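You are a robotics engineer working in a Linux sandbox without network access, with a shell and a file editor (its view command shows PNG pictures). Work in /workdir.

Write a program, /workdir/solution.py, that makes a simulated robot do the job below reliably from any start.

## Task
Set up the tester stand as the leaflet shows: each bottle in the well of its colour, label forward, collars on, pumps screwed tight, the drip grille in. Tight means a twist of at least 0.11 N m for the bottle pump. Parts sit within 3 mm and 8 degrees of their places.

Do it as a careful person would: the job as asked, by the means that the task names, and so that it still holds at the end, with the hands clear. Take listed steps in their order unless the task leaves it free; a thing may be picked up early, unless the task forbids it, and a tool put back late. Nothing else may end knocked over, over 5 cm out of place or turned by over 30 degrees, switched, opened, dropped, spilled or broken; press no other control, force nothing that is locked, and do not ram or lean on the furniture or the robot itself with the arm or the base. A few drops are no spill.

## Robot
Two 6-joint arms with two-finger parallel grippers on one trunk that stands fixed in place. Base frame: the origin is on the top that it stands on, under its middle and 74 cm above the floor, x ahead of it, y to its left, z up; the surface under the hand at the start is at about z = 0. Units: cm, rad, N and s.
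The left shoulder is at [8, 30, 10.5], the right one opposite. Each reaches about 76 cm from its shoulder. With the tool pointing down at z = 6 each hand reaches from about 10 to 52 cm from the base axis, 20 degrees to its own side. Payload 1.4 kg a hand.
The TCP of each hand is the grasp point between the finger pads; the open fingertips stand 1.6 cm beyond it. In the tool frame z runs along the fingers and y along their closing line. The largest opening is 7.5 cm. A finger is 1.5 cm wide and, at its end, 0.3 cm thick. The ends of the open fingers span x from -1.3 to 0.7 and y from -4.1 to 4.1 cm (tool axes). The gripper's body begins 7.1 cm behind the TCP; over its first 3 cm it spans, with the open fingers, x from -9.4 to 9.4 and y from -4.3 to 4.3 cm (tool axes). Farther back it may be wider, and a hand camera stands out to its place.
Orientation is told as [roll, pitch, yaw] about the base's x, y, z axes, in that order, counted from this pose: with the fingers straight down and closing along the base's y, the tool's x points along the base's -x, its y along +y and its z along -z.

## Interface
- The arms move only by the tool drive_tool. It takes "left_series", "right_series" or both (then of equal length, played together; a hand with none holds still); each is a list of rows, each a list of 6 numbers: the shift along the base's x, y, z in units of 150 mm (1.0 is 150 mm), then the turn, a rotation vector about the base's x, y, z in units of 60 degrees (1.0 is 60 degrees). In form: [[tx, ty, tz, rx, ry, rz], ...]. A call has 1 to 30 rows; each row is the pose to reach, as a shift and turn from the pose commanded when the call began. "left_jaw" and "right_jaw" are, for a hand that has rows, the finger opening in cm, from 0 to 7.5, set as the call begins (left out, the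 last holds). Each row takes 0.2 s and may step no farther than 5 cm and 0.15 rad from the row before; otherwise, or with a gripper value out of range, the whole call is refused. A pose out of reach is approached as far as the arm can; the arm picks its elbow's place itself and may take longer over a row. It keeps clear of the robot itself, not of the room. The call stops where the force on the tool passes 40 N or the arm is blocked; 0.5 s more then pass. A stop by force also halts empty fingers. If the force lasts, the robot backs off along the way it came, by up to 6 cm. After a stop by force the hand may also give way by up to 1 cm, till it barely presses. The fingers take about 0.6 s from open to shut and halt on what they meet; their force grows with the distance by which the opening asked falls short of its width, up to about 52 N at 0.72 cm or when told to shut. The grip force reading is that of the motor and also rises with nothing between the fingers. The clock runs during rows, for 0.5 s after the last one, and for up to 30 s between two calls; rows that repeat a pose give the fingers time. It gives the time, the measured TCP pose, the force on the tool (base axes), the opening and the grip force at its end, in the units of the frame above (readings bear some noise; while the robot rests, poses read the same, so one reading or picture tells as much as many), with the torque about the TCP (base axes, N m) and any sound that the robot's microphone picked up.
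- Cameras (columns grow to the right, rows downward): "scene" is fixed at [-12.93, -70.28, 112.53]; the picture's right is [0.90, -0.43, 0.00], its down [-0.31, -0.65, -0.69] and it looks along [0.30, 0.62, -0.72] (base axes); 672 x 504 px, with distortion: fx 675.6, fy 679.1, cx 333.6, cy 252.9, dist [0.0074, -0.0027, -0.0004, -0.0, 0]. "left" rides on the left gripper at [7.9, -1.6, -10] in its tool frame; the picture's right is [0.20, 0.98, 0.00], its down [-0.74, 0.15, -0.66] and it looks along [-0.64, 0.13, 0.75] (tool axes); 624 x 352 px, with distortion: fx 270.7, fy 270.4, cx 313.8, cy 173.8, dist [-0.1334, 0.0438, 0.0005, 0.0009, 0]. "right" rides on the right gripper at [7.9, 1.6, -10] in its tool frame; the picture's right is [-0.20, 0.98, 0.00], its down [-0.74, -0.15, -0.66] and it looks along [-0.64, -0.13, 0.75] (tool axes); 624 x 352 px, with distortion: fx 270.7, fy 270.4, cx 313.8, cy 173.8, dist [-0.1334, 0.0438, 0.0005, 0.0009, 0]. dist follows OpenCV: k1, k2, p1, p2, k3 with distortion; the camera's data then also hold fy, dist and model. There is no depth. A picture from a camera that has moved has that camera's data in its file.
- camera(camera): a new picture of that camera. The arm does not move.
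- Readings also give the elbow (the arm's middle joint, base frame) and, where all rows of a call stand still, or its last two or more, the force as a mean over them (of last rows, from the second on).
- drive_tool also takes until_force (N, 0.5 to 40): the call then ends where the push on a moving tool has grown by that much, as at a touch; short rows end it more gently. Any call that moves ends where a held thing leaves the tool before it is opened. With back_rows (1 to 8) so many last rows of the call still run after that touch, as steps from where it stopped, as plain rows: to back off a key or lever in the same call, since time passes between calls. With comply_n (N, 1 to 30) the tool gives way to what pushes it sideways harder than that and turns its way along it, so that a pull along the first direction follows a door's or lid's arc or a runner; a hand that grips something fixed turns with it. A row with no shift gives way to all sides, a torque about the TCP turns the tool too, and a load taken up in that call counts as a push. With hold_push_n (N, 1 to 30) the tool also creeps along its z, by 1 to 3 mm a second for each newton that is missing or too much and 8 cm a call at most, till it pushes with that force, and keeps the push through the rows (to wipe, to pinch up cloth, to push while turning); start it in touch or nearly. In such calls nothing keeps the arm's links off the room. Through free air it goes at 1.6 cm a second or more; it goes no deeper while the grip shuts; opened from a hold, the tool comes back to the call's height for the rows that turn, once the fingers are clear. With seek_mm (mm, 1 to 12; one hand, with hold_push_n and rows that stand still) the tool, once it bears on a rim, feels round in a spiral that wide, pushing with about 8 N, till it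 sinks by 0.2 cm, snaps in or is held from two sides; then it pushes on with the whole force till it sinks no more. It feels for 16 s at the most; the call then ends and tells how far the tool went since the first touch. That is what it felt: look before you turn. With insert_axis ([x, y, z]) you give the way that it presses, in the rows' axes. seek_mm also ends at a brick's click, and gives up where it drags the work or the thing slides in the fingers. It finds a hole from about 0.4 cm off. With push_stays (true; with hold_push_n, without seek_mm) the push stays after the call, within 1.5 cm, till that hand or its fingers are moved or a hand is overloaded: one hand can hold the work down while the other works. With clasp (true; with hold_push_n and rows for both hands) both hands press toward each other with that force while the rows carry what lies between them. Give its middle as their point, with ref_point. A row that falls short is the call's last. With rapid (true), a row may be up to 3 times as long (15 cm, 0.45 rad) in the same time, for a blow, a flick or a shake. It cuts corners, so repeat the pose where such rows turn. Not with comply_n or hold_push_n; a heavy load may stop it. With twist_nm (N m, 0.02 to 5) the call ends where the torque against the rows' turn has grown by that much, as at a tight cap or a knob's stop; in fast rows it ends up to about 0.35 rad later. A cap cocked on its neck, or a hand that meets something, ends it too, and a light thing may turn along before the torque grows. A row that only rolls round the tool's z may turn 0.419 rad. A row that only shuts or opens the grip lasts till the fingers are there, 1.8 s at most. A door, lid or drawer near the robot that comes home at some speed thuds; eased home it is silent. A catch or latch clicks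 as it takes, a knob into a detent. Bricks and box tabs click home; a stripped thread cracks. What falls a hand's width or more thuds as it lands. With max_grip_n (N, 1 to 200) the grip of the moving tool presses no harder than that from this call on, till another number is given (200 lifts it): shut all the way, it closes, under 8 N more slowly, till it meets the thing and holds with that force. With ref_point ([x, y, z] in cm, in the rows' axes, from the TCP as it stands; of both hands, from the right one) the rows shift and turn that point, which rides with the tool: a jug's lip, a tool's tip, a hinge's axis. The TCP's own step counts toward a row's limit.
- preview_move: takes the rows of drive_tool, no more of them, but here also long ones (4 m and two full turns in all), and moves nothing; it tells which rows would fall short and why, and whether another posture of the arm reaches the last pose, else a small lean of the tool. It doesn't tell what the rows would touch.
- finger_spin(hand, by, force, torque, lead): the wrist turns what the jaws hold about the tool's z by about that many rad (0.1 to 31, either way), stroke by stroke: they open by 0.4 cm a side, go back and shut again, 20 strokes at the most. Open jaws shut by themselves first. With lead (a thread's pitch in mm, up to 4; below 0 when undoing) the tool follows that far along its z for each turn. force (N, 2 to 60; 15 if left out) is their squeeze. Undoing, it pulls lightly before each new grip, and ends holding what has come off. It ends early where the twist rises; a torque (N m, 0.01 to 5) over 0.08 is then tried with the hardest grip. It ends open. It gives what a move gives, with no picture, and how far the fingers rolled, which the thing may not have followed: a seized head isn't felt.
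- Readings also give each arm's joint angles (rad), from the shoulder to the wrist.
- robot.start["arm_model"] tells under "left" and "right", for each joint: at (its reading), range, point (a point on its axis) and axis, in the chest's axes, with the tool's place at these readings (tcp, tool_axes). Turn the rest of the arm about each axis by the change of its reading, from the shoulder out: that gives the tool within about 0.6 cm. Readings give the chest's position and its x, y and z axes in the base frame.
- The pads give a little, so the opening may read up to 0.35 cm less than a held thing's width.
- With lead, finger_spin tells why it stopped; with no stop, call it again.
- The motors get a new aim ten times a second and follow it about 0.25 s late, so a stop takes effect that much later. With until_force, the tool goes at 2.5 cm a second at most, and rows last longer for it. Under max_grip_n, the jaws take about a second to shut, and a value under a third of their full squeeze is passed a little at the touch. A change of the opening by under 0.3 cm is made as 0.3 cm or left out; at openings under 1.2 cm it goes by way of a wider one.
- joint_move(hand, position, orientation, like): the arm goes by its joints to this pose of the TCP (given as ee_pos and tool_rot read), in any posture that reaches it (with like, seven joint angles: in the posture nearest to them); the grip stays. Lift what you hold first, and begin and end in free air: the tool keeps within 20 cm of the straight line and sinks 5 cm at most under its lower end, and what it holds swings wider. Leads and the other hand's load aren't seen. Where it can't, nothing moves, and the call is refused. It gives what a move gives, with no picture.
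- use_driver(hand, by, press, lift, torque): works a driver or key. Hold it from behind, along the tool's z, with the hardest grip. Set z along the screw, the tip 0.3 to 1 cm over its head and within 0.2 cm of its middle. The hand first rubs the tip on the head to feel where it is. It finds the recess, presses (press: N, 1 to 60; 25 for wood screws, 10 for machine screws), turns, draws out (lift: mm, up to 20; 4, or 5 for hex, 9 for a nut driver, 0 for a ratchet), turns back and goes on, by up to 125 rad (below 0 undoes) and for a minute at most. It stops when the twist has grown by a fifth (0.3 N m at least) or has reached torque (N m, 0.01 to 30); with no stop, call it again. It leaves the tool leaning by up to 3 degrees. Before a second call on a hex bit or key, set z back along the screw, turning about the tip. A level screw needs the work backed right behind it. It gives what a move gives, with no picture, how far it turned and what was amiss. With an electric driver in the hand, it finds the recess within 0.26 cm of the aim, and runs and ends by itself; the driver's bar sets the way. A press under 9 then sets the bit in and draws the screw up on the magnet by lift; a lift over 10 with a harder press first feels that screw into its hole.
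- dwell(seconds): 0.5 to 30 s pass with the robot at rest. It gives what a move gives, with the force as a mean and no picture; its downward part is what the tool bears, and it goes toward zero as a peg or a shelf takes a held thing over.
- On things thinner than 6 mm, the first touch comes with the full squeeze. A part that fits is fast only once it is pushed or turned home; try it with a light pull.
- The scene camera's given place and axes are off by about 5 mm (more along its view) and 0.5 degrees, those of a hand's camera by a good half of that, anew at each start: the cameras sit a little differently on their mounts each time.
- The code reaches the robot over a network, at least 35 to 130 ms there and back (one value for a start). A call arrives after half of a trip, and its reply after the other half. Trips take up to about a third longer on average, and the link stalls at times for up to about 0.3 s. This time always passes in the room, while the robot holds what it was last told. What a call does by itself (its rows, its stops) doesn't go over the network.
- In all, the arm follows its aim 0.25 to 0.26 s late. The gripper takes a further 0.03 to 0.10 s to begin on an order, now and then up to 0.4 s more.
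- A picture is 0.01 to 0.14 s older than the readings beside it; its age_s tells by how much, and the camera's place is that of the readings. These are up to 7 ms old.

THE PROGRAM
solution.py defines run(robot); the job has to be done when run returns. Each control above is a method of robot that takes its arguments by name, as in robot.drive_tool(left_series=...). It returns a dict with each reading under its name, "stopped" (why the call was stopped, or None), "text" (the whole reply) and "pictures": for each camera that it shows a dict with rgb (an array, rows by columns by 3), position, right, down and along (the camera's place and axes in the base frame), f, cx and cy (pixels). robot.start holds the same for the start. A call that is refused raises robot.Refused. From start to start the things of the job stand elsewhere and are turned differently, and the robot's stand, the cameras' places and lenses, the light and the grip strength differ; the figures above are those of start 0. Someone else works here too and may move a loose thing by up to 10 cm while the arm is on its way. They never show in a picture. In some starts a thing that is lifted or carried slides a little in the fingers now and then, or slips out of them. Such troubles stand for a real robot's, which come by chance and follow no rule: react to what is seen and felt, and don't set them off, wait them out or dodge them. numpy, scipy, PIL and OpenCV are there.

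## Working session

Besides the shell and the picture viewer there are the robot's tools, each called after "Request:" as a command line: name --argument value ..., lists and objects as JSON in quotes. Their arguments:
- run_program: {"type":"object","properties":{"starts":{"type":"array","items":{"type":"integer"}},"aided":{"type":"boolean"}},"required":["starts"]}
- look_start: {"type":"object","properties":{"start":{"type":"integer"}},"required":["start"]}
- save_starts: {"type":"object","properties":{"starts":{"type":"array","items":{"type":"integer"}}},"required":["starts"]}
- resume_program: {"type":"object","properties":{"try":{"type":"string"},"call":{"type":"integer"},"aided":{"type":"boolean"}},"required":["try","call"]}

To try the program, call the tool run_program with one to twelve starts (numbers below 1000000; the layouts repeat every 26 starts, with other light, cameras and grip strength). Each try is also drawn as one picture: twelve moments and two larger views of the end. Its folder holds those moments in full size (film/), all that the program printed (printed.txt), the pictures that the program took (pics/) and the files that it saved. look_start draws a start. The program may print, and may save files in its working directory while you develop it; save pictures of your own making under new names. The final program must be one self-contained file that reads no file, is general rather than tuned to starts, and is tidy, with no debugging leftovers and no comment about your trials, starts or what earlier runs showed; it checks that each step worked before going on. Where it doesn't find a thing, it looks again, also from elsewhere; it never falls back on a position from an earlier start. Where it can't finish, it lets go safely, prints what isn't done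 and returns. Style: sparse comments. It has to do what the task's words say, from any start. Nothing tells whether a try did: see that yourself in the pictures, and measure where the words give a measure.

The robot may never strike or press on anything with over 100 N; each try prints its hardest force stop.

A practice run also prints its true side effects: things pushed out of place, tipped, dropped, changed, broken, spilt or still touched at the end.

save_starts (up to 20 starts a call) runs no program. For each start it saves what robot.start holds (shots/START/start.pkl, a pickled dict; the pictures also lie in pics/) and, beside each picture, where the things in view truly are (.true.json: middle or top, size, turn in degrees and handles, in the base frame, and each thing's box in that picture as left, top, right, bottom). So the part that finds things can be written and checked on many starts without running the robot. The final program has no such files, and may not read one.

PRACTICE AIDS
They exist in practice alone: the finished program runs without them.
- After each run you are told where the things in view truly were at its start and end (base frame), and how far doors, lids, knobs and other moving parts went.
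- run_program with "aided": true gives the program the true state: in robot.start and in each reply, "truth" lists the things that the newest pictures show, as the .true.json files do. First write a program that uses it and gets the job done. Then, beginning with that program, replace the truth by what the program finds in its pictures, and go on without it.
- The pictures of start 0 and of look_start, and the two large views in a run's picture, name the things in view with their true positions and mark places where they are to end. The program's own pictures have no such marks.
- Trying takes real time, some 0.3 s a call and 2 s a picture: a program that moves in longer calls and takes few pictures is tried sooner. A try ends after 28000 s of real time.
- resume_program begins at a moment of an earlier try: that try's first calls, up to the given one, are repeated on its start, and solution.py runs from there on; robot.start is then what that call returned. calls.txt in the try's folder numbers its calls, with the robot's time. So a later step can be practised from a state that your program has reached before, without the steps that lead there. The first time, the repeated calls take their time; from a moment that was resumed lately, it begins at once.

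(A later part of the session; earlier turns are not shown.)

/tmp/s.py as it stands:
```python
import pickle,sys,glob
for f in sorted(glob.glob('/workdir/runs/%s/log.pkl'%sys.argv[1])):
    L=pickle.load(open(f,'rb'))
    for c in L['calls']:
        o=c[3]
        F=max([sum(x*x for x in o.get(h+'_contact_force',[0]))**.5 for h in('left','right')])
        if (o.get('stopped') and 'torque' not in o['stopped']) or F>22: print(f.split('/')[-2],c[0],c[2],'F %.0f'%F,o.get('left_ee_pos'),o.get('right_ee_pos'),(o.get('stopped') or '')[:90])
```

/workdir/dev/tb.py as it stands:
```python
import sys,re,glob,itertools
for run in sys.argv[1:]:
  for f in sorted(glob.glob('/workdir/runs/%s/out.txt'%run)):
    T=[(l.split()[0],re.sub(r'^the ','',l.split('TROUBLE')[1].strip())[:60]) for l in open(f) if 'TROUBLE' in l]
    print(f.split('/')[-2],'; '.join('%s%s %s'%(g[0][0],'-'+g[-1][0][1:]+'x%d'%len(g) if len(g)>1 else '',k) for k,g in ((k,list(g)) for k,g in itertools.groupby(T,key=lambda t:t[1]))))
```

Request:
run_program --starts '[3050,3051,3052,3053,3054,3055,3056,3057,3058,3059,3060,3061]' --aided true

```text
start 3050: the program ran to its end; ended at 1399 s after 898 calls; force stops 0; side effects: none; picture: runs/050_start3050/film.png
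truly, at the start (base frame, cm): blue tester bottle middle [57.7, 30.9, 5.7], turned -41.0 degrees; tester collar middle [25.1, 0.7, 0.5], turned 82.0 degrees; orange tester bottle middle [20.0, 26.4, 5.7], turned -81.0 degrees; tester collar middle [22.0, -28.8, 0.5], turned -166.0 degrees; green tester bottle middle [46.9, 6.0, 5.7], turned -121.0 degrees; tester collar middle [12.2, 6.2, 0.5], turned -158.0 degrees; pink tester bottle middle [18.2, 19.1, 5.7], turned -147.0 degrees; tester collar middle [12.1, -4.5, 0.5], turned 46.0 degrees; drip grille middle [35.3, 32.2, 0.7], turned -76.0 degrees; bottle pump middle [15.3, -14.6, 1.5], turned 111.0 degrees; bottle pump middle [27.4, -23.4, 1.5], turned -14.0 degrees; bottle pump middle [43.3, -39.3, 1.5], turned -122.0 degrees; bottle pump middle [31.6, -27.9, 1.5], turned 100.0 degrees; sealed cotton pads carton middle [68.0, 47.0, 4.5], turned -89.0 degrees; leaflet middle [63.0, -3.1, 13.3], turned -84.0 degrees
truly, at the end (base frame, cm): blue tester bottle middle [36.5, 5.3, 6.5], turned -92.0 degrees; tester collar middle [36.5, -2.8, 10.3], turned 166.0 degrees; orange tester bottle middle [36.5, -2.9, 6.5], turned -92.0 degrees; tester collar middle [36.5, -19.2, 10.3], turned -146.0 degrees; green tester bottle middle [36.5, -11.1, 6.5], turned -90.0 degrees; tester collar middle [36.5, 5.2, 10.3], turned 168.0 degrees; pink tester bottle middle [36.5, -19.3, 6.5], turned -92.0 degrees; tester collar middle [36.6, -11.0, 10.3], turned 89.0 degrees; drip grille middle [30.3, -6.9, 3.3], turned -90.0 degrees; bottle pump middle [35.8, 5.3, 9.3], turned -87.0 degrees; bottle pump middle [35.8, -2.9, 9.3], turned -93.0 degrees; bottle pump middle [35.8, -11.1, 9.3], turned -85.0 degrees; bottle pump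 middle [35.8, -19.3, 9.3], turned -92.0 degrees
The tester stand is set up. troubles 3 crash 0 t 1399 wall 1722 cpu 129

start 3051: the program ran to its end; ended at 1458 s after 912 calls; force stops 1, the hardest at 40 N; side effects: none; picture: runs/050_start3051/film.png
truly, at the start (base frame, cm): blue tester bottle middle [33.7, 31.7, 5.7], turned -121.0 degrees; tester collar middle [48.5, -11.7, 0.5], turned -79.0 degrees; orange tester bottle middle [46.2, 11.2, 5.7], turned -59.0 degrees; tester collar middle [45.2, -1.2, 0.5], turned -32.0 degrees; green tester bottle middle [32.2, 11.3, 5.7], turned 102.0 degrees; tester collar middle [38.4, -35.5, 0.5], turned 78.0 degrees; pink tester bottle middle [42.1, -9.4, 5.7], turned -98.0 degrees; tester collar middle [18.3, -35.8, 0.5], turned -6.0 degrees; drip grille middle [18.3, 10.6, 0.7], turned 68.0 degrees; bottle pump middle [21.3, -24.1, 1.5], turned 149.0 degrees; bottle pump middle [23.2, -35.4, 1.5], turned -142.0 degrees; bottle pump middle [47.2, -47.3, 1.5], turned -63.0 degrees; bottle pump middle [32.0, -39.2, 1.9], turned -63.0 degrees; leaflet middle [63.7, -26.1, 13.3], turned -90.0 degrees; sealed cotton pads carton middle [68.0, 37.0, 4.5], turned -89.0 degrees
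truly, at the end (base frame, cm): blue tester bottle middle [36.5, -4.7, 6.5], turned -92.0 degrees; tester collar middle [36.6, -21.1, 10.3], turned -94.0 degrees; orange tester bottle middle [36.5, -12.9, 6.5], turned -92.0 degrees; tester collar middle [36.5, -29.3, 10.3], turned -34.0 degrees; green tester bottle middle [36.5, -21.1, 6.5], turned -92.0 degrees; tester collar middle [36.5, -4.7, 10.3], turned -146.0 degrees; pink tester bottle middle [36.5, -29.3, 6.5], turned -92.0 degrees; tester collar middle [36.5, -12.8, 10.3], turned -142.0 degrees; drip grille middle [30.3, -17.0, 3.3], turned 90.0 degrees; bottle pump middle [35.8, -4.7, 9.3], turned -92.0 degrees; bottle pump middle [35.8, -21.1, 9.3], turned -92.0 degrees; bottle pump middle [35.8, -12.9, 9.3], turned -89.0 degrees; bottle pump middle [35.8, -29.3, 9.3], turned -90.0 degrees; small mirror middle [45.5, 77.8, 4.7], turned -110.0 degrees
The tester stand is set up. troubles 6 crash 0 t 1458 wall 1788 cpu 184

start 3052: the program ran to its end; ended at 1729 s after 1015 calls; force stops 0; side effects: none; picture: runs/050_start3052/film.png
truly, at the start (base frame, cm): blue tester bottle middle [50.1, 31.3, 5.7], turned -146.0 degrees; tester collar middle [30.4, 47.3, 0.5], turned -12.0 degrees; orange tester bottle middle [50.9, 52.4, 5.7], turned 79.0 degrees; tester collar middle [13.7, 10.7, 0.5], turned 0.0 degrees; green tester bottle middle [30.2, 34.5, 5.7], turned -65.0 degrees; tester collar middle [43.6, -5.9, 0.5], turned -47.0 degrees; pink tester bottle middle [43.0, 0.9, 5.7], turned 81.0 degrees; tester collar middle [41.1, -12.3, 0.5], turned -89.0 degrees; drip grille middle [17.6, 39.2, 0.7], turned 79.0 degrees; bottle pump middle [15.8, -20.4, 1.5],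 turned -10.0 degrees; bottle pump middle [36.2, -21.5, 1.5], turned -14.0 degrees; bottle pump middle [22.1, -7.6, 1.6], turned 12.0 degrees; bottle pump middle [31.3, -12.5, 1.5], turned 73.0 degrees; leaflet middle [59.1, -5.5, 13.3], turned -94.0 degrees; sealed cotton pads carton middle [63.0, 62.0, 4.5], turned -89.0 degrees
truly, at the end (base frame, cm): blue tester bottle middle [31.5, 20.3, 6.5], turned -92.0 degrees; tester collar middle [31.5, 3.9, 10.3], turned -46.0 degrees; orange tester bottle middle [31.5, 12.1, 6.5], turned -92.0 degrees; tester collar middle [31.5, 12.0, 10.3], turned -47.0 degrees; green tester bottle middle [31.5, 3.9, 6.5], turned -92.0 degrees; pink tester bottle middle [31.5, -4.3, 6.5], turned -92.0 degrees; tester collar middle [31.5, -4.3, 10.3], turned -34.0 degrees; drip grille middle [25.2, 8.0, 3.3], turned -90.0 degrees; bottle pump middle [30.8, 12.1, 9.3], turned -88.0 degrees; bottle pump middle [30.8, 20.3, 9.3], turned -87.0 degrees; bottle pump middle [30.8, 3.9, 9.3], turned -91.0 degrees; bottle pump middle [30.8, -4.3, 9.3], turned -89.0 degrees; detangler middle [12.5, -85.5, 4.0], turned -80.0 degrees
The tester stand is set up. troubles 9 crash 0 t 1728 wall 2012 cpu 248

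start 3053: the program ran to its end; ended at 1605 s after 989 calls; force stops 0; side effects: none; picture: runs/050_start3053/film.png
truly, at the start (base frame, cm): blue tester bottle middle [43.8, 2.5, 5.7], turned 125.0 degrees; tester collar middle [-2.2, -18.8, 0.5], turned -2.0 degrees; orange tester bottle middle [43.5, 29.5, 5.7], turned -80.0 degrees; tester collar middle [37.4, 6.1, 0.5], turned 79.0 degrees; green tester bottle middle [50.7, 34.4, 5.7], turned 2.0 degrees; tester collar middle [20.4, -27.2, 0.5], turned -145.0 degrees; pink tester bottle middle [34.9, 18.7, 5.7], turned 80.0 degrees; tester collar middle [43.5, -7.2, 0.5], turned 141.0 degrees; drip grille middle [21.8, 34.6, 0.7], turned 94.0 degrees; bottle pump middle [31.3, -25.3, 1.5], turned 94.0 degrees; bottle pump middle [44.1, -8.6, 4.0], turned -169.0 degrees; bottle pump middle [14.4, -8.1, 1.5], turned 46.0 degrees; bottle pump middle [42.6, -27.6, 1.5], turned -44.0 degrees; sealed cotton pads carton middle [63.0, 47.0, 4.5], turned -89.0 degrees; leaflet middle [59.6, -6.1, 13.3], turned -88.0 degrees
truly, at the end (base frame, cm): blue tester bottle middle [31.5, 5.3, 6.5], turned -92.0 degrees; tester collar middle [31.5, -11.0, 10.3], turned 23.0 degrees; orange tester bottle middle [31.5, -2.9, 6.5], turned -92.0 degrees; tester collar middle [31.5, -19.3, 10.3], turned 90.0 degrees; green tester bottle middle [31.5, -11.1, 6.5], turned -92.0 degrees; tester collar middle [31.5, -3.0, 10.3], turned 16.0 degrees; pink tester bottle middle [31.5, -19.3, 6.5], turned -92.0 degrees; tester collar middle [31.4, 5.2, 10.3], turned 159.0 degrees; drip grille middle [25.2, -7.0, 3.3], turned -90.0 degrees; bottle pump middle [30.8, -19.3, 9.3], turned -94.0 degrees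; bottle pump middle [30.8, -11.1, 9.3], turned -91.0 degrees; bottle pump middle [30.8, 5.3, 9.3], turned -93.0 degrees; bottle pump middle [30.8, -2.9, 9.3], turned -94.0 degrees; sealed cotton pads carton middle [63.0, 47.0, 4.5], turned -89.0 degrees
The tester stand is set up. troubles 8 crash 0 t 1605 wall 1880 cpu 184

start 3054: the program ran to its end; ended at 1620 s after 962 calls; force stops 0; side effects: none; picture: runs/050_start3054/film.png
truly, at the start (base frame, cm): blue tester bottle middle [26.3, 9.1, 5.7], turned 9.0 degrees; tester collar middle [46.7, -5.6, 0.5], turned -132.0 degrees; orange tester bottle middle [34.1, 16.1, 5.7], turned -2.0 degrees; tester collar middle [15.5, 8.5, 0.5], turned 62.0 degrees; green tester bottle middle [43.9, 13.7, 5.7], turned -153.0 degrees; tester collar middle [12.8, -52.6, 0.5], turned -56.0 degrees; pink tester bottle middle [14.5, 0.1, 5.7], turned 177.0 degrees; tester collar middle [12.8, -23.3, 0.5], turned 149.0 degrees; drip grille middle [28.8, 36.7, 0.7], turned 64.0 degrees; bottle pump middle [46.9, -28.5, 1.5], turned 163.0 degrees; bottle pump middle [37.5, -32.5, 1.9], turned 101.0 degrees; bottle pump middle [23.0, -27.1, 1.5], turned 153.0 degrees; bottle pump middle [44.6, -36.3, 1.6], turned -138.0 degrees; leaflet middle [65.9, -22.5, 13.3], turned -89.0 degrees; sealed cotton pads carton middle [68.0, 42.0, 4.5], turned -89.0 degrees
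truly, at the end (base frame, cm): tester collar middle [36.5, -24.3, 10.3], turned 150.0 degrees; green tester bottle middle [36.5, -16.1, 6.5], turned -92.0 degrees; pink tester bottle middle [36.5, -24.3, 6.5], turned -92.0 degrees; tester collar middle [36.6, -16.1, 10.3], turned 24.0 degrees; drip grille middle [30.2, -12.1, 3.3], turned -90.0 degrees; bottle pump middle [35.8, -7.9, 9.3], turned -94.0 degrees; bottle pump middle [35.8, -24.3, 9.3], turned -92.0 degrees; bottle pump middle [35.8, 0.4, 9.3], turned -94.0 degrees; bottle pump middle [35.8, -16.1, 9.3], turned -93.0 degrees
The tester stand is set up. troubles 12 crash 0 t 1620 wall 1951 cpu 183

start 3055: the program ran to its end; ended at 1976 s after 1206 calls; force stops 0; side effects: none; picture: runs/050_start3055/film.png
truly, at the start (base frame, cm): blue tester bottle middle [15.1, 18.5, 5.7], turned -103.0 degrees; tester collar middle [12.4, 8.6, 0.5], turned 168.0 degrees; orange tester bottle middle [27.2, -5.0, 5.7], turned 94.0 degrees; tester collar middle [41.2, 7.1, 0.5], turned -138.0 degrees; green tester bottle middle [20.9, -0.3, 5.7], turned 174.0 degrees; tester collar middle [46.4, -5.1, 0.5], turned -24.0 degrees; pink tester bottle middle [34.8, 17.0, 5.7], turned -167.0 degrees; tester collar middle [32.4, -34.7, 0.5], turned 123.0 degrees; drip grille middle [15.3, -23.6, 0.7], turned 133.0 degrees; bottle pump middle [37.7, -39.4, 1.5], turned 65.0 degrees; bottle pump middle [54.4, 1.1, 2.2], turned -139.0 degrees; bottle pump middle [75.0, -49.7, 1.5], turned -96.0 degrees; bottle pump middle [46.9, -30.7, 1.5], turned 25.0 degrees; sealed cotton pads carton middle [29.0, 46.0, 4.5], turned -44.0 degrees; leaflet middle [64.0, 5.3, 13.3], turned -49.0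 degrees
truly, at the end (base frame, cm): blue tester bottle middle [36.2, -5.8, 6.5], turned -47.0 degrees; tester collar middle [36.3, -5.8, 10.3], turned 104.0 degrees; orange tester bottle middle [42.0, -11.6, 6.5], turned -47.0 degrees; tester collar middle [42.0, -11.6, 10.3], turned -141.0 degrees; green tester bottle middle [47.8, -17.4, 6.5], turned -47.0 degrees; tester collar middle [53.5, -23.3, 10.3], turned -11.0 degrees; pink tester bottle middle [53.6, -23.2, 6.5], turned -47.0 degrees; tester collar middle [47.8, -17.3, 10.3], turned 165.0 degrees; drip grille middle [40.4, -19.0, 3.3], turned 135.0 degrees; bottle pump middle [35.7, -6.3, 9.3], turned -46.0 degrees; bottle pump middle [41.5, -12.1, 9.3], turned -43.0 degrees; bottle pump middle [53.1, -23.7, 9.3], turned -45.0 degrees; bottle pump middle [47.3, -17.9, 9.3], turned -43.0 degrees; sealed tint gloves carton middle [9.2, 65.8, 4.5], turned -37.0 degrees; small mirror middle [-15.8, 58.9, 4.7], turned -65.0 degrees; sealed cotton pads carton middle [29.0, 46.0, 4.5], turned -44.0 degrees
The tester stand is set up. troubles 7 crash 0 t 1975 wall 2264 cpu 250

start 3056: the program ran to its end; ended at 1695 s after 1097 calls; force stops 0; side effects: none; picture: runs/050_start3056/film.png
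truly, at the start (base frame, cm): blue tester bottle middle [51.3, 20.4, 5.7], turned -118.0 degrees; orange tester bottle middle [47.9, -4.7, 5.7], turned 147.0 degrees; tester collar middle [41.0, 8.6, 0.5], turned -11.0 degrees; green tester bottle middle [47.5, -17.2, 5.7], turned 94.0 degrees; tester collar middle [21.5, -6.1, 0.5], turned -19.0 degrees; pink tester bottle middle [27.1, 14.2, 5.7], turned 23.0 degrees; drip grille middle [26.0, 23.1, 0.7], turned -2.0 degrees; bottle pump middle [18.6, -21.1, 1.5], turned 129.0 degrees; bottle pump middle [26.2, -25.9, 1.5], turned -28.0 degrees; bottle pump middle [48.0, -38.5, 1.5], turned -82.0 degrees; bottle pump middle [16.3, -45.1, 1.5], turned 87.0 degrees; leaflet middle [62.8, -14.7, 13.3], turned -92.0 degrees; sealed cotton pads carton middle [68.0, 37.0, 4.5], turned -89.0 degrees
truly, at the end (base frame, cm): blue tester bottle middle [36.5, -4.7, 6.5], turned -92.0 degrees; tester collar middle [36.5, -29.3, 10.3], turned 64.0 degrees; orange tester bottle middle [36.5, -12.9, 6.5], turned -92.0 degrees; tester collar middle [36.6, -4.7, 10.3], turned -13.0 degrees; green tester bottle middle [36.5, -21.1, 6.5], turned -92.0 degrees; tester collar middle [36.5, -21.1, 10.3], turned -111.0 degrees; pink tester bottle middle [36.5, -29.3, 6.5], turned -92.0 degrees; tester collar middle [36.6, -13.0, 10.3], turned -129.0 degrees; drip grille middle [30.2, -17.1, 3.3], turned -90.0 degrees; bottle pump middle [35.8, -4.6, 9.3], turned -95.0 degrees; bottle pump middle [35.8, -29.4, 9.3], turned -87.0 degrees; bottle pump middle [35.8, -12.9, 9.3], turned -91.0 degrees; bottle pump middle [35.8, -21.1, 9.3], turned -91.0 degrees
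The tester stand is set up. troubles 9 crash 0 t 1694 wall 2024 cpu 211

start 3057: the program ran to its end; ended at 1332 s after 835 calls; force stops 0; side effects: none; picture: runs/050_start3057/film.png
truly, at the start (base frame, cm): blue tester bottle middle [55.1, 0.2, 5.7], turned -8.0 degrees; tester collar middle [28.3, 3.0, 0.5], turned 94.0 degrees; orange tester bottle middle [36.2, 8.6, 5.7], turned -50.0 degrees; tester collar middle [45.6, -36.6, 0.5], turned -95.0 degrees; green tester bottle middle [44.7, 21.1, 5.7], turned 137.0 degrees; tester collar middle [47.2, -16.7, 0.5], turned -84.0 degrees; pink tester bottle middle [13.0, 4.5, 5.7], turned -72.0 degrees; tester collar middle [10.2, -3.3, 0.5], turned 156.0 degrees; drip grille middle [20.5, 12.9, 0.7], turned -84.0 degrees; bottle pump middle [17.3, -27.4, 1.5], turned -28.0 degrees; bottle pump middle [46.1, -23.8, 1.5], turned -32.0 degrees; leaflet middle [62.6, -26.8, 13.3], turned -86.0 degrees; sealed cotton pads carton middle [68.0, 37.0, 4.5], turned -89.0 degrees
truly, at the end (base frame, cm): blue tester bottle middle [36.5, -4.7, 6.5], turned -92.0 degrees; tester collar middle [36.4, -4.7, 10.3], turned 88.0 degrees; orange tester bottle middle [36.5, -12.9, 6.5], turned -92.0 degrees; tester collar middle [36.5, -29.3, 10.3], turned -99.0 degrees; green tester bottle middle [36.5, -21.1, 6.5], turned -92.0 degrees; tester collar middle [36.5, -13.0, 10.3], turned -163.0 degrees; pink tester bottle middle [36.5, -29.3, 6.5], turned -92.0 degrees; tester collar middle [36.5, -21.1, 10.3], turned 81.0 degrees; drip grille middle [30.2, -17.1, 3.3], turned -90.0 degrees; bottle pump middle [35.8, -12.8, 9.3], turned -97.0 degrees; bottle pump middle [35.8, -21.1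, 9.3], turned -91.0 degrees; bottle pump middle [35.8, -4.7, 9.3], turned -92.0 degrees; bottle pump middle [35.8, -29.3, 9.3], turned -89.0 degrees
The tester stand is set up. troubles 2 crash 0 t 1332 wall 1631 cpu 120

start 3058: the program ran to its end; ended at 1486 s after 933 calls; force stops 0; side effects: none; picture: runs/050_start3058/film.png
truly, at the start (base frame, cm): blue tester bottle middle [79.2, 40.0, 5.7], turned 15.0 degrees; tester collar middle [22.4, 30.5, 0.5], turned -27.0 degrees; orange tester bottle middle [79.0, 13.6, 5.7], turned -177.0 degrees; tester collar middle [31.8, 28.5, 0.5], turned 99.0 degrees; green tester bottle middle [70.9, 23.3, 5.7], turned 112.0 degrees; tester collar middle [57.2, 8.5, 0.5], turned -157.0 degrees; pink tester bottle middle [62.5, 32.7, 5.7], turned -3.0 degrees; tester collar middle [46.1, 6.1, 0.5], turned -154.0 degrees; drip grille middle [46.7, 52.6, 0.7], turned 43.0 degrees; bottle pump middle [31.4, 27.1, 1.5], turned 59.0 degrees; bottle pump middle [55.4, 8.3, 1.9], turned -46.0 degrees; bottle pump middle [5.2, 11.3, 1.5], turned 92.0 degrees; bottle pump middle [29.0, -1.6, 1.5], turned 9.0 degrees; leaflet middle [53.0, -16.0, 13.3], turned -138.0 degrees
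truly, at the end (base frame, cm): blue tester bottle middle [50.8, 20.4, 6.5], turned -137.0 degrees; tester collar middle [33.4, 3.0, 10.3], turned -21.0 degrees; orange tester bottle middle [45.0, 14.5, 6.5], turned -135.0 degrees; tester collar middle [39.2, 8.8, 10.3], turned -132.0 degrees; green tester bottle middle [39.2, 8.8, 6.5], turned -137.0 degrees; tester collar middle [50.8, 20.4, 10.3], turned -145.0 degrees; pink tester bottle middle [33.4, 3.0, 6.5], turned -137.0 degrees; tester collar middle [45.0, 14.5, 10.3], turned -171.0 degrees; drip grille middle [37.7, 16.1, 3.3], turned 45.0 degrees; bottle pump middle [44.5, 15.0, 9.3], turned -135.0 degrees; bottle pump middle [38.7, 9.3, 9.3], turned -135.0 degrees; bottle pump middle [50.3, 20.9, 9.3], turned -137.0 degrees; bottle pump middle [32.9, 3.5, 9.3], turned -135.0 degrees; gift tray middle [-30.8, -54.1, 1.8], turned -135.0 degrees
The tester stand is set up. troubles 2 crash 0 t 1485 wall 1840 cpu 138

start 3059: the program ran to its end; ended at 1623 s after 1058 calls; force stops 0; side effects: none; picture: runs/050_start3059/film.png
truly, at the start (base frame, cm): blue tester bottle middle [47.5, 3.2, 5.7], turned 152.0 degrees; tester collar middle [43.6, -26.8, 0.5], turned -59.0 degrees; orange tester bottle middle [36.9, -2.3, 5.7], turned -136.0 degrees; tester collar middle [46.1, -35.2, 0.5], turned 109.0 degrees; green tester bottle middle [31.3, 10.3, 5.7], turned 39.0 degrees; tester collar middle [46.5, -41.2, 0.5], turned 18.0 degrees; pink tester bottle middle [12.5, -13.7, 5.7], turned 4.0 degrees; tester collar middle [6.9, -62.6, 0.5], turned 143.0 degrees; drip grille middle [21.0, 4.9, 0.7], turned -87.0 degrees; bottle pump middle [20.6, -37.0, 1.5], turned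 142.0 degrees; bottle pump middle [23.5, -46.3, 1.5], turned 162.0 degrees; bottle pump middle [39.9, -51.2, 1.5], turned -133.0 degrees; bottle pump middle [20.9, -62.4, 1.5], turned -43.0 degrees; leaflet middle [62.8, -25.8, 13.3], turned -90.0 degrees; sealed cotton pads carton middle [68.0, 27.0, 4.5], turned -89.0 degrees; sealed tint gloves carton middle [68.0, 55.0, 4.5], turned -82.0 degrees
truly, at the end (base frame, cm): blue tester bottle middle [36.5, -14.7, 6.5], turned -92.0 degrees; tester collar middle [36.6, -14.7, 10.3], turned -102.0 degrees; orange tester bottle middle [36.5, -22.9, 6.5], turned -92.0 degrees; tester collar middle [36.5, -22.8, 10.3], turned 45.0 degrees; green tester bottle middle [36.5, -31.1, 6.5], turned -92.0 degrees; tester collar middle [36.5, -39.2, 10.3], turned 73.0 degrees; pink tester bottle middle [36.5, -39.3, 6.5], turned -92.0 degrees; tester collar middle [36.6, -31.1, 10.3], turned -70.0 degrees; drip grille middle [30.2, -27.0, 3.3], turned -90.0 degrees; bottle pump middle [35.8, -39.3, 9.3], turned -91.0 degrees; bottle pump middle [35.8, -22.9, 9.3], turned -90.0 degrees; bottle pump middle [35.8, -14.7, 9.3], turned -93.0 degrees; small mirror middle [45.5, 67.8, 4.7], turned -110.0 degrees; grooved post middle [47.0, 78.0, 5.2], turned -98.0 degrees
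The tester stand is set up. troubles 8 crash 0 t 1622 wall 1949 cpu 150

start 3060: the program ran to its end; ended at 1276 s after 789 calls; force stops 0; side effects: none; picture: runs/050_start3060/film.png
truly, at the start (base frame, cm): blue tester bottle middle [49.0, 32.6, 5.7], turned -17.0 degrees; tester collar middle [19.8, 27.5, 0.5], turned -150.0 degrees; orange tester bottle middle [46.8, 62.6, 5.7], turned 145.0 degrees; tester collar middle [21.8, 42.5, 0.5], turned 40.0 degrees; green tester bottle middle [47.2, 44.9, 5.7], turned 48.0 degrees; tester collar middle [39.1, 1.1, 0.5], turned 53.0 degrees; pink tester bottle middle [32.2, 63.8, 5.7], turned 115.0 degrees; tester collar middle [50.8, -3.9, 0.5], turned -154.0 degrees; drip grille middle [16.2, 58.4, 0.7], turned 140.0 degrees; bottle pump middle [22.3, 14.2, 1.5], turned 153.0 degrees; bottle pump middle [50.0, 14.2, 1.6], turned -4.0 degrees; bottle pump middle [19.5, -21.1, 1.5], turned 173.0 degrees; bottle pump middle [47.5, -3.5, 1.5], turned -8.0 degrees
truly, at the end (base frame, cm): blue tester bottle middle [36.5, 35.3, 6.5], turned -92.0 degrees; tester collar middle [36.6, 10.6, 10.3], turned 12.0 degrees; orange tester bottle middle [36.5, 27.1, 6.5], turned -92.0 degrees; tester collar middle [36.6, 27.1, 10.3], turned 51.0 degrees; green tester bottle middle [36.5, 18.9, 6.5], turned -92.0 degrees; tester collar middle [36.6, 35.3, 10.3], turned 172.0 degrees; pink tester bottle middle [36.5, 10.7, 6.5], turned -92.0 degrees; tester collar middle [36.5, 18.9, 10.3], turned -66.0 degrees; drip grille middle [30.2, 23.0, 3.3], turned -90.0 degrees; bottle pump middle [35.8, 18.9, 9.3], turned -91.0 degrees; bottle pump middle [35.8, 35.4, 9.3], turned -95.0 degrees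; bottle pump middle [35.8, 27.1, 9.3], turned -90.0 degrees; bottle pump middle [35.8, 10.7, 9.3], turned -93.0 degrees; detangler middle [17.5, -70.5, 4.0], turned -80.0 degrees; gift tray middle [31.5, -75.0, 1.8], turned -90.0 degrees; bath foam middle [9.5, -75.5, 4.0], turned -85.0 degrees
The tester stand is set up. troubles 0 crash 0 t 1275 wall 1627 cpu 100

start 3061: the program ran to its end; ended at 1601 s after 1084 calls; force stops 0; side effects: none; picture: runs/050_start3061/film.png
truly, at the start (base frame, cm): blue tester bottle middle [60.7, 24.9, 5.7], turned -84.0 degrees; tester collar middle [45.2, 17.6, 0.5], turned 62.0 degrees; orange tester bottle middle [14.2, 21.0, 5.7], turned -169.0 degrees; tester collar middle [46.6, 0.3, 0.5], turned 73.0 degrees; tester collar middle [42.0, -28.8, 0.5], turned -134.0 degrees; pink tester bottle middle [46.0, 25.0, 5.7], turned 141.0 degrees; drip grille middle [21.7, 20.4, 0.7], turned 86.0 degrees; bottle pump middle [23.7, -11.2, 1.5], turned -169.0 degrees; bottle pump middle [19.9, -18.6, 1.5], turned 135.0 degrees; bottle pump middle [16.2, -36.5, 1.5], turned 72.0 degrees; bottle pump middle [46.4, -30.5, 1.5], turned 1.0 degrees; leaflet middle [64.5, -7.0, 13.3], turned -88.0 degrees; sealed cotton pads carton middle [68.0, 47.0, 4.5], turned -89.0 degrees
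truly, at the end (base frame, cm): blue tester bottle middle [36.5, 5.3, 6.5], turned -92.0 degrees; tester collar middle [36.5, 5.3, 10.3], turned -16.0 degrees; orange tester bottle middle [36.5, -2.9, 6.5], turned -92.0 degrees; tester collar middle [36.5, -3.0, 10.3], turned 67.0 degrees; green tester bottle middle [36.5, -11.1, 6.5], turned -92.0 degrees; tester collar middle [36.6, -19.4, 10.3], turned -134.0 degrees; pink tester bottle middle [36.5, -19.3, 6.5], turned -92.0 degrees; tester collar middle [36.5, -11.1, 10.3], turned 17.0 degrees; drip grille middle [30.1, -7.0, 3.3], turned 90.0 degrees; bottle pump middle [35.8, -2.9, 9.3], turned -94.0 degrees; bottle pump middle [35.8, -11.1, 9.3], turned -89.0 degrees; bottle pump middle [35.8, -19.3, 9.3], turned -89.0 degrees; bottle pump middle [35.8, 5.3, 9.3], turned -92.0 degrees
The tester stand is set up. troubles 9 crash 0 t 1601 wall 1860 cpu 150
```

```bash
cd /workdir/dev; mkdir -p bak45; cp p?.py bak45/; python tb.py '050_*' | cut -c1-400; python /tmp/s.py '050_*' | cut -c1-300 | tail -20; python /tmp/y3.py '050_*' | head -5 | cut -c1-400
```

```text
050_start3050 #613 pump is not seen where it was; #749 no pump can be taken; #752 pump can't be taken as planned
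050_start3051 #136 blue bottle is not seen where it was; #321 right hand doesn't get to the collar; #328-328x2 no collar can be taken; #334 right arm was stopped in row 4 (right hand): the force on th; #367 pump lies otherwise than it seemed
050_start3052 #158 left hand doesn't get to the pink bottle; #170 fingers closed to 5.2 cm on the orange bottle; #228 orange bottle has slid in the fingers; #316 no bottle can be taken; #468 pump can't be taken as planned; #617 no pump can be taken; #743 pump is not seen where it was; #895 pump has slid in the fingers; #906 pump lies otherwise than it seemed
050_start3053 #323 collar is not seen where it was; #329 no collar can be taken; #331 pump is not seen where it was; #331 no collar can be taken; #334 pump is not seen where it was; #352 no collar can be taken; #690 pump is not seen where it was; #844 no pump can be taken
050_start3054 #72 left arm was stopped in row 8 (left hand): the held thing le; #149-151x2 orange bottle has slid in the fingers; #203 pink bottle is not seen where it was; #311-311x2 no collar can be taken; #317 collar can't be taken as planned; #319 no collar can be taken; #329 left hand doesn't get to the collar; #391 right arm was stopped in row 8 (right hand): the held thing ; #694 pump has s
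050_start3055 #80 grille is not in its seat; #143 orange bottle is not in its seat; #225 blue bottle is not seen where it was; #255 no bottle can be taken; #788 pump lies otherwise than it seemed; #868-886x2 left hand can't turn the pump
050_start3056 #107 blue bottle is not in its seat; #152 orange bottle has slid in the fingers; #188 orange bottle is held up over its seat; #191-194x2 spot for the orange bottle is taken; #806 pump can't be taken as planned; #818 left hand doesn't get to the pump; #822 pump can't be taken as planned; #824 pump lies otherwise than it seemed
050_start3057 #48 grille is not seen where it was; #87 grille is not in its seat
050_start3058 #206 orange bottle can't be taken as planned; #342 no collar can be taken
050_start3059 #78-168x4 grille is not in its seat; #269-271x2 pink bottle has slid in the fingers; #905 no pump can be taken; #915 right arm was stopped in row 5 (right hand): the held thing 
050_start3060 
050_start3061 #87 grille is not in its seat; #95 grille is not seen where it was; #134-220x4 grille is not in its seat; #463 collar can't be taken as planned; #896 no pump can be taken; #905 fingers closed to 0.0 cm on the pump
050_start3050 751 {'right_jaw': 4.140000000000001} F 33 [23.61, 48.05, 20.88] [37.37, -24.61, 11.41] 
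050_start3051 320 {} F 29 [23.74, 47.55, 21.3] [38.28, -34.64, 4.37] 
050_start3051 334 {} F 1 [23.73, 47.54, 21.28] [29.39, -40.08, 2.46] stopped in row 4 (right hand): the force on the tool passed its limit at 40 N (the reading
050_start3054 72 {} F 3 [36.68, 24.86, 13.61] [24.28, -47.64, 21.41] stopped in row 8 (left hand): the held thing left the tool; the commanded pose is now the 
050_start3054 391 {} F 1 [21.96, 47.21, 20.74] [16.03, -58.3, 10.63] stopped in row 8 (right hand): the held thing left the tool; the commanded pose is now the
050_start3054 700 {} F 23 [21.94, 47.2, 20.73] [6.62, -53.79, 3.51] 
050_start3056 87 {} F 1 [51.7, 20.03, 11.08] [22.39, -46.65, 21.11] stopped in row 4 (left hand): the held thing left the tool; the commanded pose is now the 
050_start3056 170 {} F 22 [24.26, 48.68, 22.15] [37.02, -12.18, 11.06] 
050_start3056 175 {} F 24 [24.26, 48.68, 22.16] [37.02, -12.11, 11.07] 
050_start3056 182 {} F 24 [24.25, 48.68, 22.17] [37.02, -11.69, 11.12] 
050_start3056 183 {} F 22 [24.25, 48.68, 22.17] [37.06, -11.66, 11.11] 
050_start3056 965 {} F 22 [24.16, 48.6, 21.31] [23.91, -31.17, 1.63] 
050_start3059 915 {} F 2 [23.68, 48.62, 21.77] [39.06, -50.26, 21.79] stopped in row 5 (right hand): the held thing left the tool; the commanded pose is now the
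050_start3061 55 {} F 2 [21.22, 17.67, 5.54] [24.73, -48.79, 21.31] stopped in row 4 (left hand): the held thing left the tool; the commanded pose is now the 
final [-47, -47, -45, -45, -7, -5, -5, -4, -4, -4, -4, -4, -3, -3, -3, -3, -3, -2, -2, -2, -2, -2, -2, -1, -1, -1, -1, -1, -1, -1, -1, 0, 0, 0, 1, 1, 1, 1, 1, 2, 2, 3, 3, 3, 44, 45, 47, 47]
start err [-47, -46, -46, -44, -4, -4, -3, -3, -2, -2, -2, -1, -1, -1, -1, 0, 0, 0, 0, 0, 0, 0, 0, 0, 0, 1, 1, 1, 1, 1, 2, 2, 2, 2, 2, 2, 2, 2, 3, 3, 4, 4, 4, 7, 46, 47, 47, 49]
seen err [-4, -3, -3, -3, -3, -3, -3, -3, -2, -2, -2, -2, -2, -2, -2, -2, -1, -1, -1, -1, -1, -1, -1, -1, -1, -1, -1, -1, -1, -1, -1, 0, 0, 0, 1, 1, 1, 1, 1, 1, 1, 2, 2, 2, 2, 3, 3, 4]
total-720 [24, 24, 24, 25, 25, 25, 25, 25, 25, 26, 26, 26, 26, 26, 26, 26, 26, 26, 26, 26, 26, 26, 26, 27, 27, 27, 27, 27, 27, 27, 27, 27, 27, 28, 28, 28, 28, 28, 28, 28, 28, 28, 28, 29, 29, 29, 29, 31]
strokes [11, 12, 12, 12, 12, 12, 12, 12, 13, 13, 13, 13, 13, 13, 13, 13, 13, 13, 13, 13, 14, 14, 14, 14, 14, 14, 14, 14, 15, 15, 15, 15, 15, 15, 15, 15, 15, 15, 15, 15, 15, 16, 16, 17, 17, 18, 21, 21]
```

```bash
cd /workdir/dev; awk -F'[# ]' '$2<235' ../runs/050_start3061/out.txt | cut -c1-170 | head -80; echo; awk -F'[# ]' '$2<200' ../runs/050_start3059/out.txt | cut -c1-170 | head -60
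```

```text
#48 work 128.7 []
#48 PICK grille left cost 9.0 lean 16 open 6.0 FINAL [22. 20.  0.] t 129
#56   load False q 0.80 (0.00 0.00 0.00|0.0 0.0 0.0)
#56   held w 0.33 q 0.80 (0.17 0.00 0.05|-0.0 0.0 -0.0)
#56 PUT grille left cost 1.4 lean 16 open 2.7 FINAL t 140
#58   load False q 0.80 (0.00 0.00 0.00|0.0 0.0 0.0)
#60   load False q 0.80 (0.00 0.00 0.00|0.0 0.0 0.0)
#65   load False q 0.80 (0.00 0.00 0.00|0.0 0.0 0.0)
#70   load False q 0.80 (0.00 0.00 0.00|0.0 0.0 0.0)
#75   load False q 0.80 (0.00 0.00 0.00|0.0 0.0 0.0)
#79   hover (0.07 -0.03 0.19|-0.0 -0.1 0.1) S err (0.07 0.11 -0.02|-0.2 0.2 -0.2)
#80   sink -0.3 True (-0.13 -0.08 -0.26|-0.1 0.2 0.1) [0.3, 1.2, 1.3]
#83   SEAT grille None (0.00 0.00 0.00|0.0 0.0 0.0)
#85   SEAT grille None (0.00 0.00 0.00|0.0 0.0 0.0)
#87   SEAT grille None (0.00 0.00 0.00|0.0 0.0 0.0)
#87   doubt grille [30. -7.  3.]
#87 TROUBLE the grille is not in its seat 
#93 PICK grille left cost 8.0 lean 16 open 6.0 FINAL [22. 20.  0.] t 182
#95   doubt grille [22. 20.  0.]
#95 TROUBLE the grille is not seen where it was 
#95 PICK grille right cost 7.3 lean 16 open 6.0 FINAL [22. 14.  0.] t 187
#105   held w 3.50 q 0.72 (-0.02 0.04 0.02|-0.0 -0.2 0.1)
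#105 PUT grille right cost 0.9 lean 16 open 5.9 FINAL t 204
#128   hover (0.06 0.07 -0.04|0.1 0.2 -0.0) S err (0.11 -0.13 0.01|0.1 0.3 0.3)
#129   sink -0.3 True (0.07 -0.14 0.21|-0.4 -0.3 -0.2) [-0.9, -0.3, 7.9]
#132   SEAT grille False (-0.88 0.10 0.33|0.0 1.4 0.0)
#134   SEAT grille False (0.15 0.01 0.23|-3.7 1.5 0.1)
#134 TROUBLE the grille is not in its seat 
#134 PICK grille right cost 9.6 lean 8 open 6.0 FINAL [30. -7.  3.] t 232
#142   held w 3.53 q 0.74 (-0.04 0.05 0.20|0.2 0.0 0.2)
#142 PUT grille right cost 1.4 lean 8 open 5.9 FINAL t 241
#160   hover (-0.01 0.14 0.03|-0.1 0.4 -0.0) S err (0.07 -0.04 0.06|-0.2 0.1 0.2)
#161   sink -0.3 True (0.00 -0.03 0.14|-0.1 -0.1 0.1) [-0.8, 0.3, 5.9]
#164   SEAT grille False (-0.02 0.10 0.34|0.3 1.4 0.0)
#166   SEAT grille False (0.10 0.12 0.20|-0.1 0.7 -0.2)
#166 TROUBLE the grille is not in its seat 
#166 PICK grille right cost 12.6 lean 8 open 6.0 FINAL [30. -7.  3.] t 261
#174   held w 3.53 q 0.76 (0.06 0.03 0.21|0.0 -0.2 0.4)
#174 PUT grille right cost 1.5 lean 8 open 5.9 FINAL t 269
#196   hover (0.30 0.01 0.09|-0.1 -0.5 0.2) S err (0.04 -0.07 0.05|-0.1 0.0 0.2)
#197   sink -0.3 True (-0.41 -0.07 0.25|-0.6 0.8 -0.3) [0.7, 1.4, 7.6]
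#200   SEAT grille False (-0.35 0.10 0.34|-0.0 1.4 0.0)
#202   SEAT grille False (-0.25 0.14 0.21|-0.2 1.0 -0.0)
#202 TROUBLE the grille is not in its seat 
#202 PICK grille right cost 14.4 lean 8 open 6.0 FINAL [30. -7.  3.] t 294
#210   held w 3.53 q 0.75 (-0.01 0.05 0.14|-0.0 0.0 -0.0)
#210 PUT grille right cost 1.2 lean 8 open 5.9 FINAL t 302
#214   hover (0.01 0.07 -0.02|0.2 -0.0 0.1) S err (-0.05 0.04 0.03|-0.0 0.0 -0.1)
#215   sink -0.3 True (-0.19 -0.04 0.18|-0.3 0.8 0.0) [-0.4, 0.2, 6.2]
#218   SEAT grille False (-0.32 0.00 0.33|0.3 1.4 -0.2)
#220   SEAT grille False (-0.21 0.04 0.21|-0.3 1.0 -0.3)
#220 TROUBLE the grille is not in its seat 
#220   doubt grille [30. -7.  3.]
#224 PICK grille right cost 15.1 lean 8 open 6.0 FINAL [ 30. -10.   3.] t 320
#232   held w 3.53 q 0.84 (-0.00 0.05 0.04|0.0 -0.0 0.0)
#232 PUT grille right cost 1.0 lean 8 open 5.9 FINAL t 330

#50 work 127.8 []
#50 PICK grille right cost 5.8 lean 8 open 6.0 FINAL [21.  6.  1.] t 128
#59   held w 3.55 q 0.77 (0.07 0.01 0.01|-0.2 0.1 -0.4)
#59 PUT grille right cost 1.0 lean 8 open 5.9 FINAL t 138
#72   hover (-0.05 0.00 0.01|-0.0 0.2 0.1) S err (-0.06 -0.00 -0.01|0.0 0.1 -0.2)
#73   sink -0.3 True (0.25 -0.03 0.26|-0.4 -0.7 0.2) [1.0, 0.5, 7.2]
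#76   SEAT grille False (1.19 0.08 0.31|0.5 -1.6 0.3)
#78   SEAT grille False (0.22 0.07 0.20|0.4 -1.8 0.3)
#78 TROUBLE the grille is not in its seat 
#78 PICK grille right cost 10.2 lean 8 open 6.0 FINAL [ 30. -27.   3.] t 160
#86   held w 3.53 q 0.84 (0.05 0.02 -0.04|-0.2 -0.0 -0.5)
#86 PUT grille right cost 0.9 lean 8 open 5.9 FINAL t 172
#90   hover (0.00 0.03 0.06|-0.1 -0.1 -0.2) S err (0.09 -0.01 -0.03|-0.0 0.2 0.2)
#91   sink -0.3 True (-0.06 -0.04 0.25|-0.3 0.0 -0.1) [0.8, -1.2, 8.1]
#94   SEAT grille False (0.99 0.09 0.31|0.7 -1.6 0.3)
#96   SEAT grille False (0.04 0.06 0.22|0.2 -2.0 0.3)
#96 TROUBLE the grille is not in its seat 
#96 PICK grille right cost 11.9 lean 8 open 6.0 FINAL [ 30. -27.   3.] t 185
#104   held w 3.55 q 0.84 (0.09 0.02 0.06|-0.1 0.4 -0.6)
#104 PUT grille right cost 1.1 lean 8 open 5.9 FINAL t 198
#127   hover (-0.07 0.17 -0.03|0.4 0.2 0.2) S err (0.02 0.00 0.07|-0.2 0.3 -0.2)
#128   sink -0.3 True (0.19 -0.02 0.09|-0.1 -0.6 0.1) [-0.2, 0.2, 5.8]
#131   SEAT grille False (1.25 0.07 0.31|0.3 -1.7 0.3)
#133   SEAT grille False (0.30 0.05 0.24|0.4 -1.8 0.3)
#133 TROUBLE the grille is not in its seat 
#133 PICK grille right cost 13.8 lean 8 open 6.0 FINAL [ 30. -27.   3.] t 227
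#141   held w 3.53 q 0.83 (0.02 0.02 -0.07|-0.1 0.2 -0.7)
#141 PUT grille right cost 0.9 lean 8 open 5.9 FINAL t 240
#162   hover (0.04 0.02 0.08|-0.1 0.0 0.1) S err (-0.08 -0.02 0.02|0.0 0.0 -0.3)
#163   sink -0.3 True (-0.00 -0.09 0.16|-0.3 -0.2 -0.1) [0.3, 1.1, 5.9]
#166   SEAT grille False (0.99 0.08 0.30|0.5 -1.6 0.3)
#168   SEAT grille False (0.03 0.07 0.18|0.4 -2.0 0.1)
#168 TROUBLE the grille is not in its seat 
#168   doubt grille [ 30. -27.   3.]
#170   doubt green bottle [32. 11.  0.]
#178 PICK grille right cost 14.2 lean -0 open 6.0 FINAL [ 30. -18.   3.] t 290
#187   held w 3.55 q 0.90 (-0.21 0.02 -0.01|0.0 -0.4 -0.0)
#187 PUT grille right cost 1.0 lean 0 open 5.9 FINAL t 307
```

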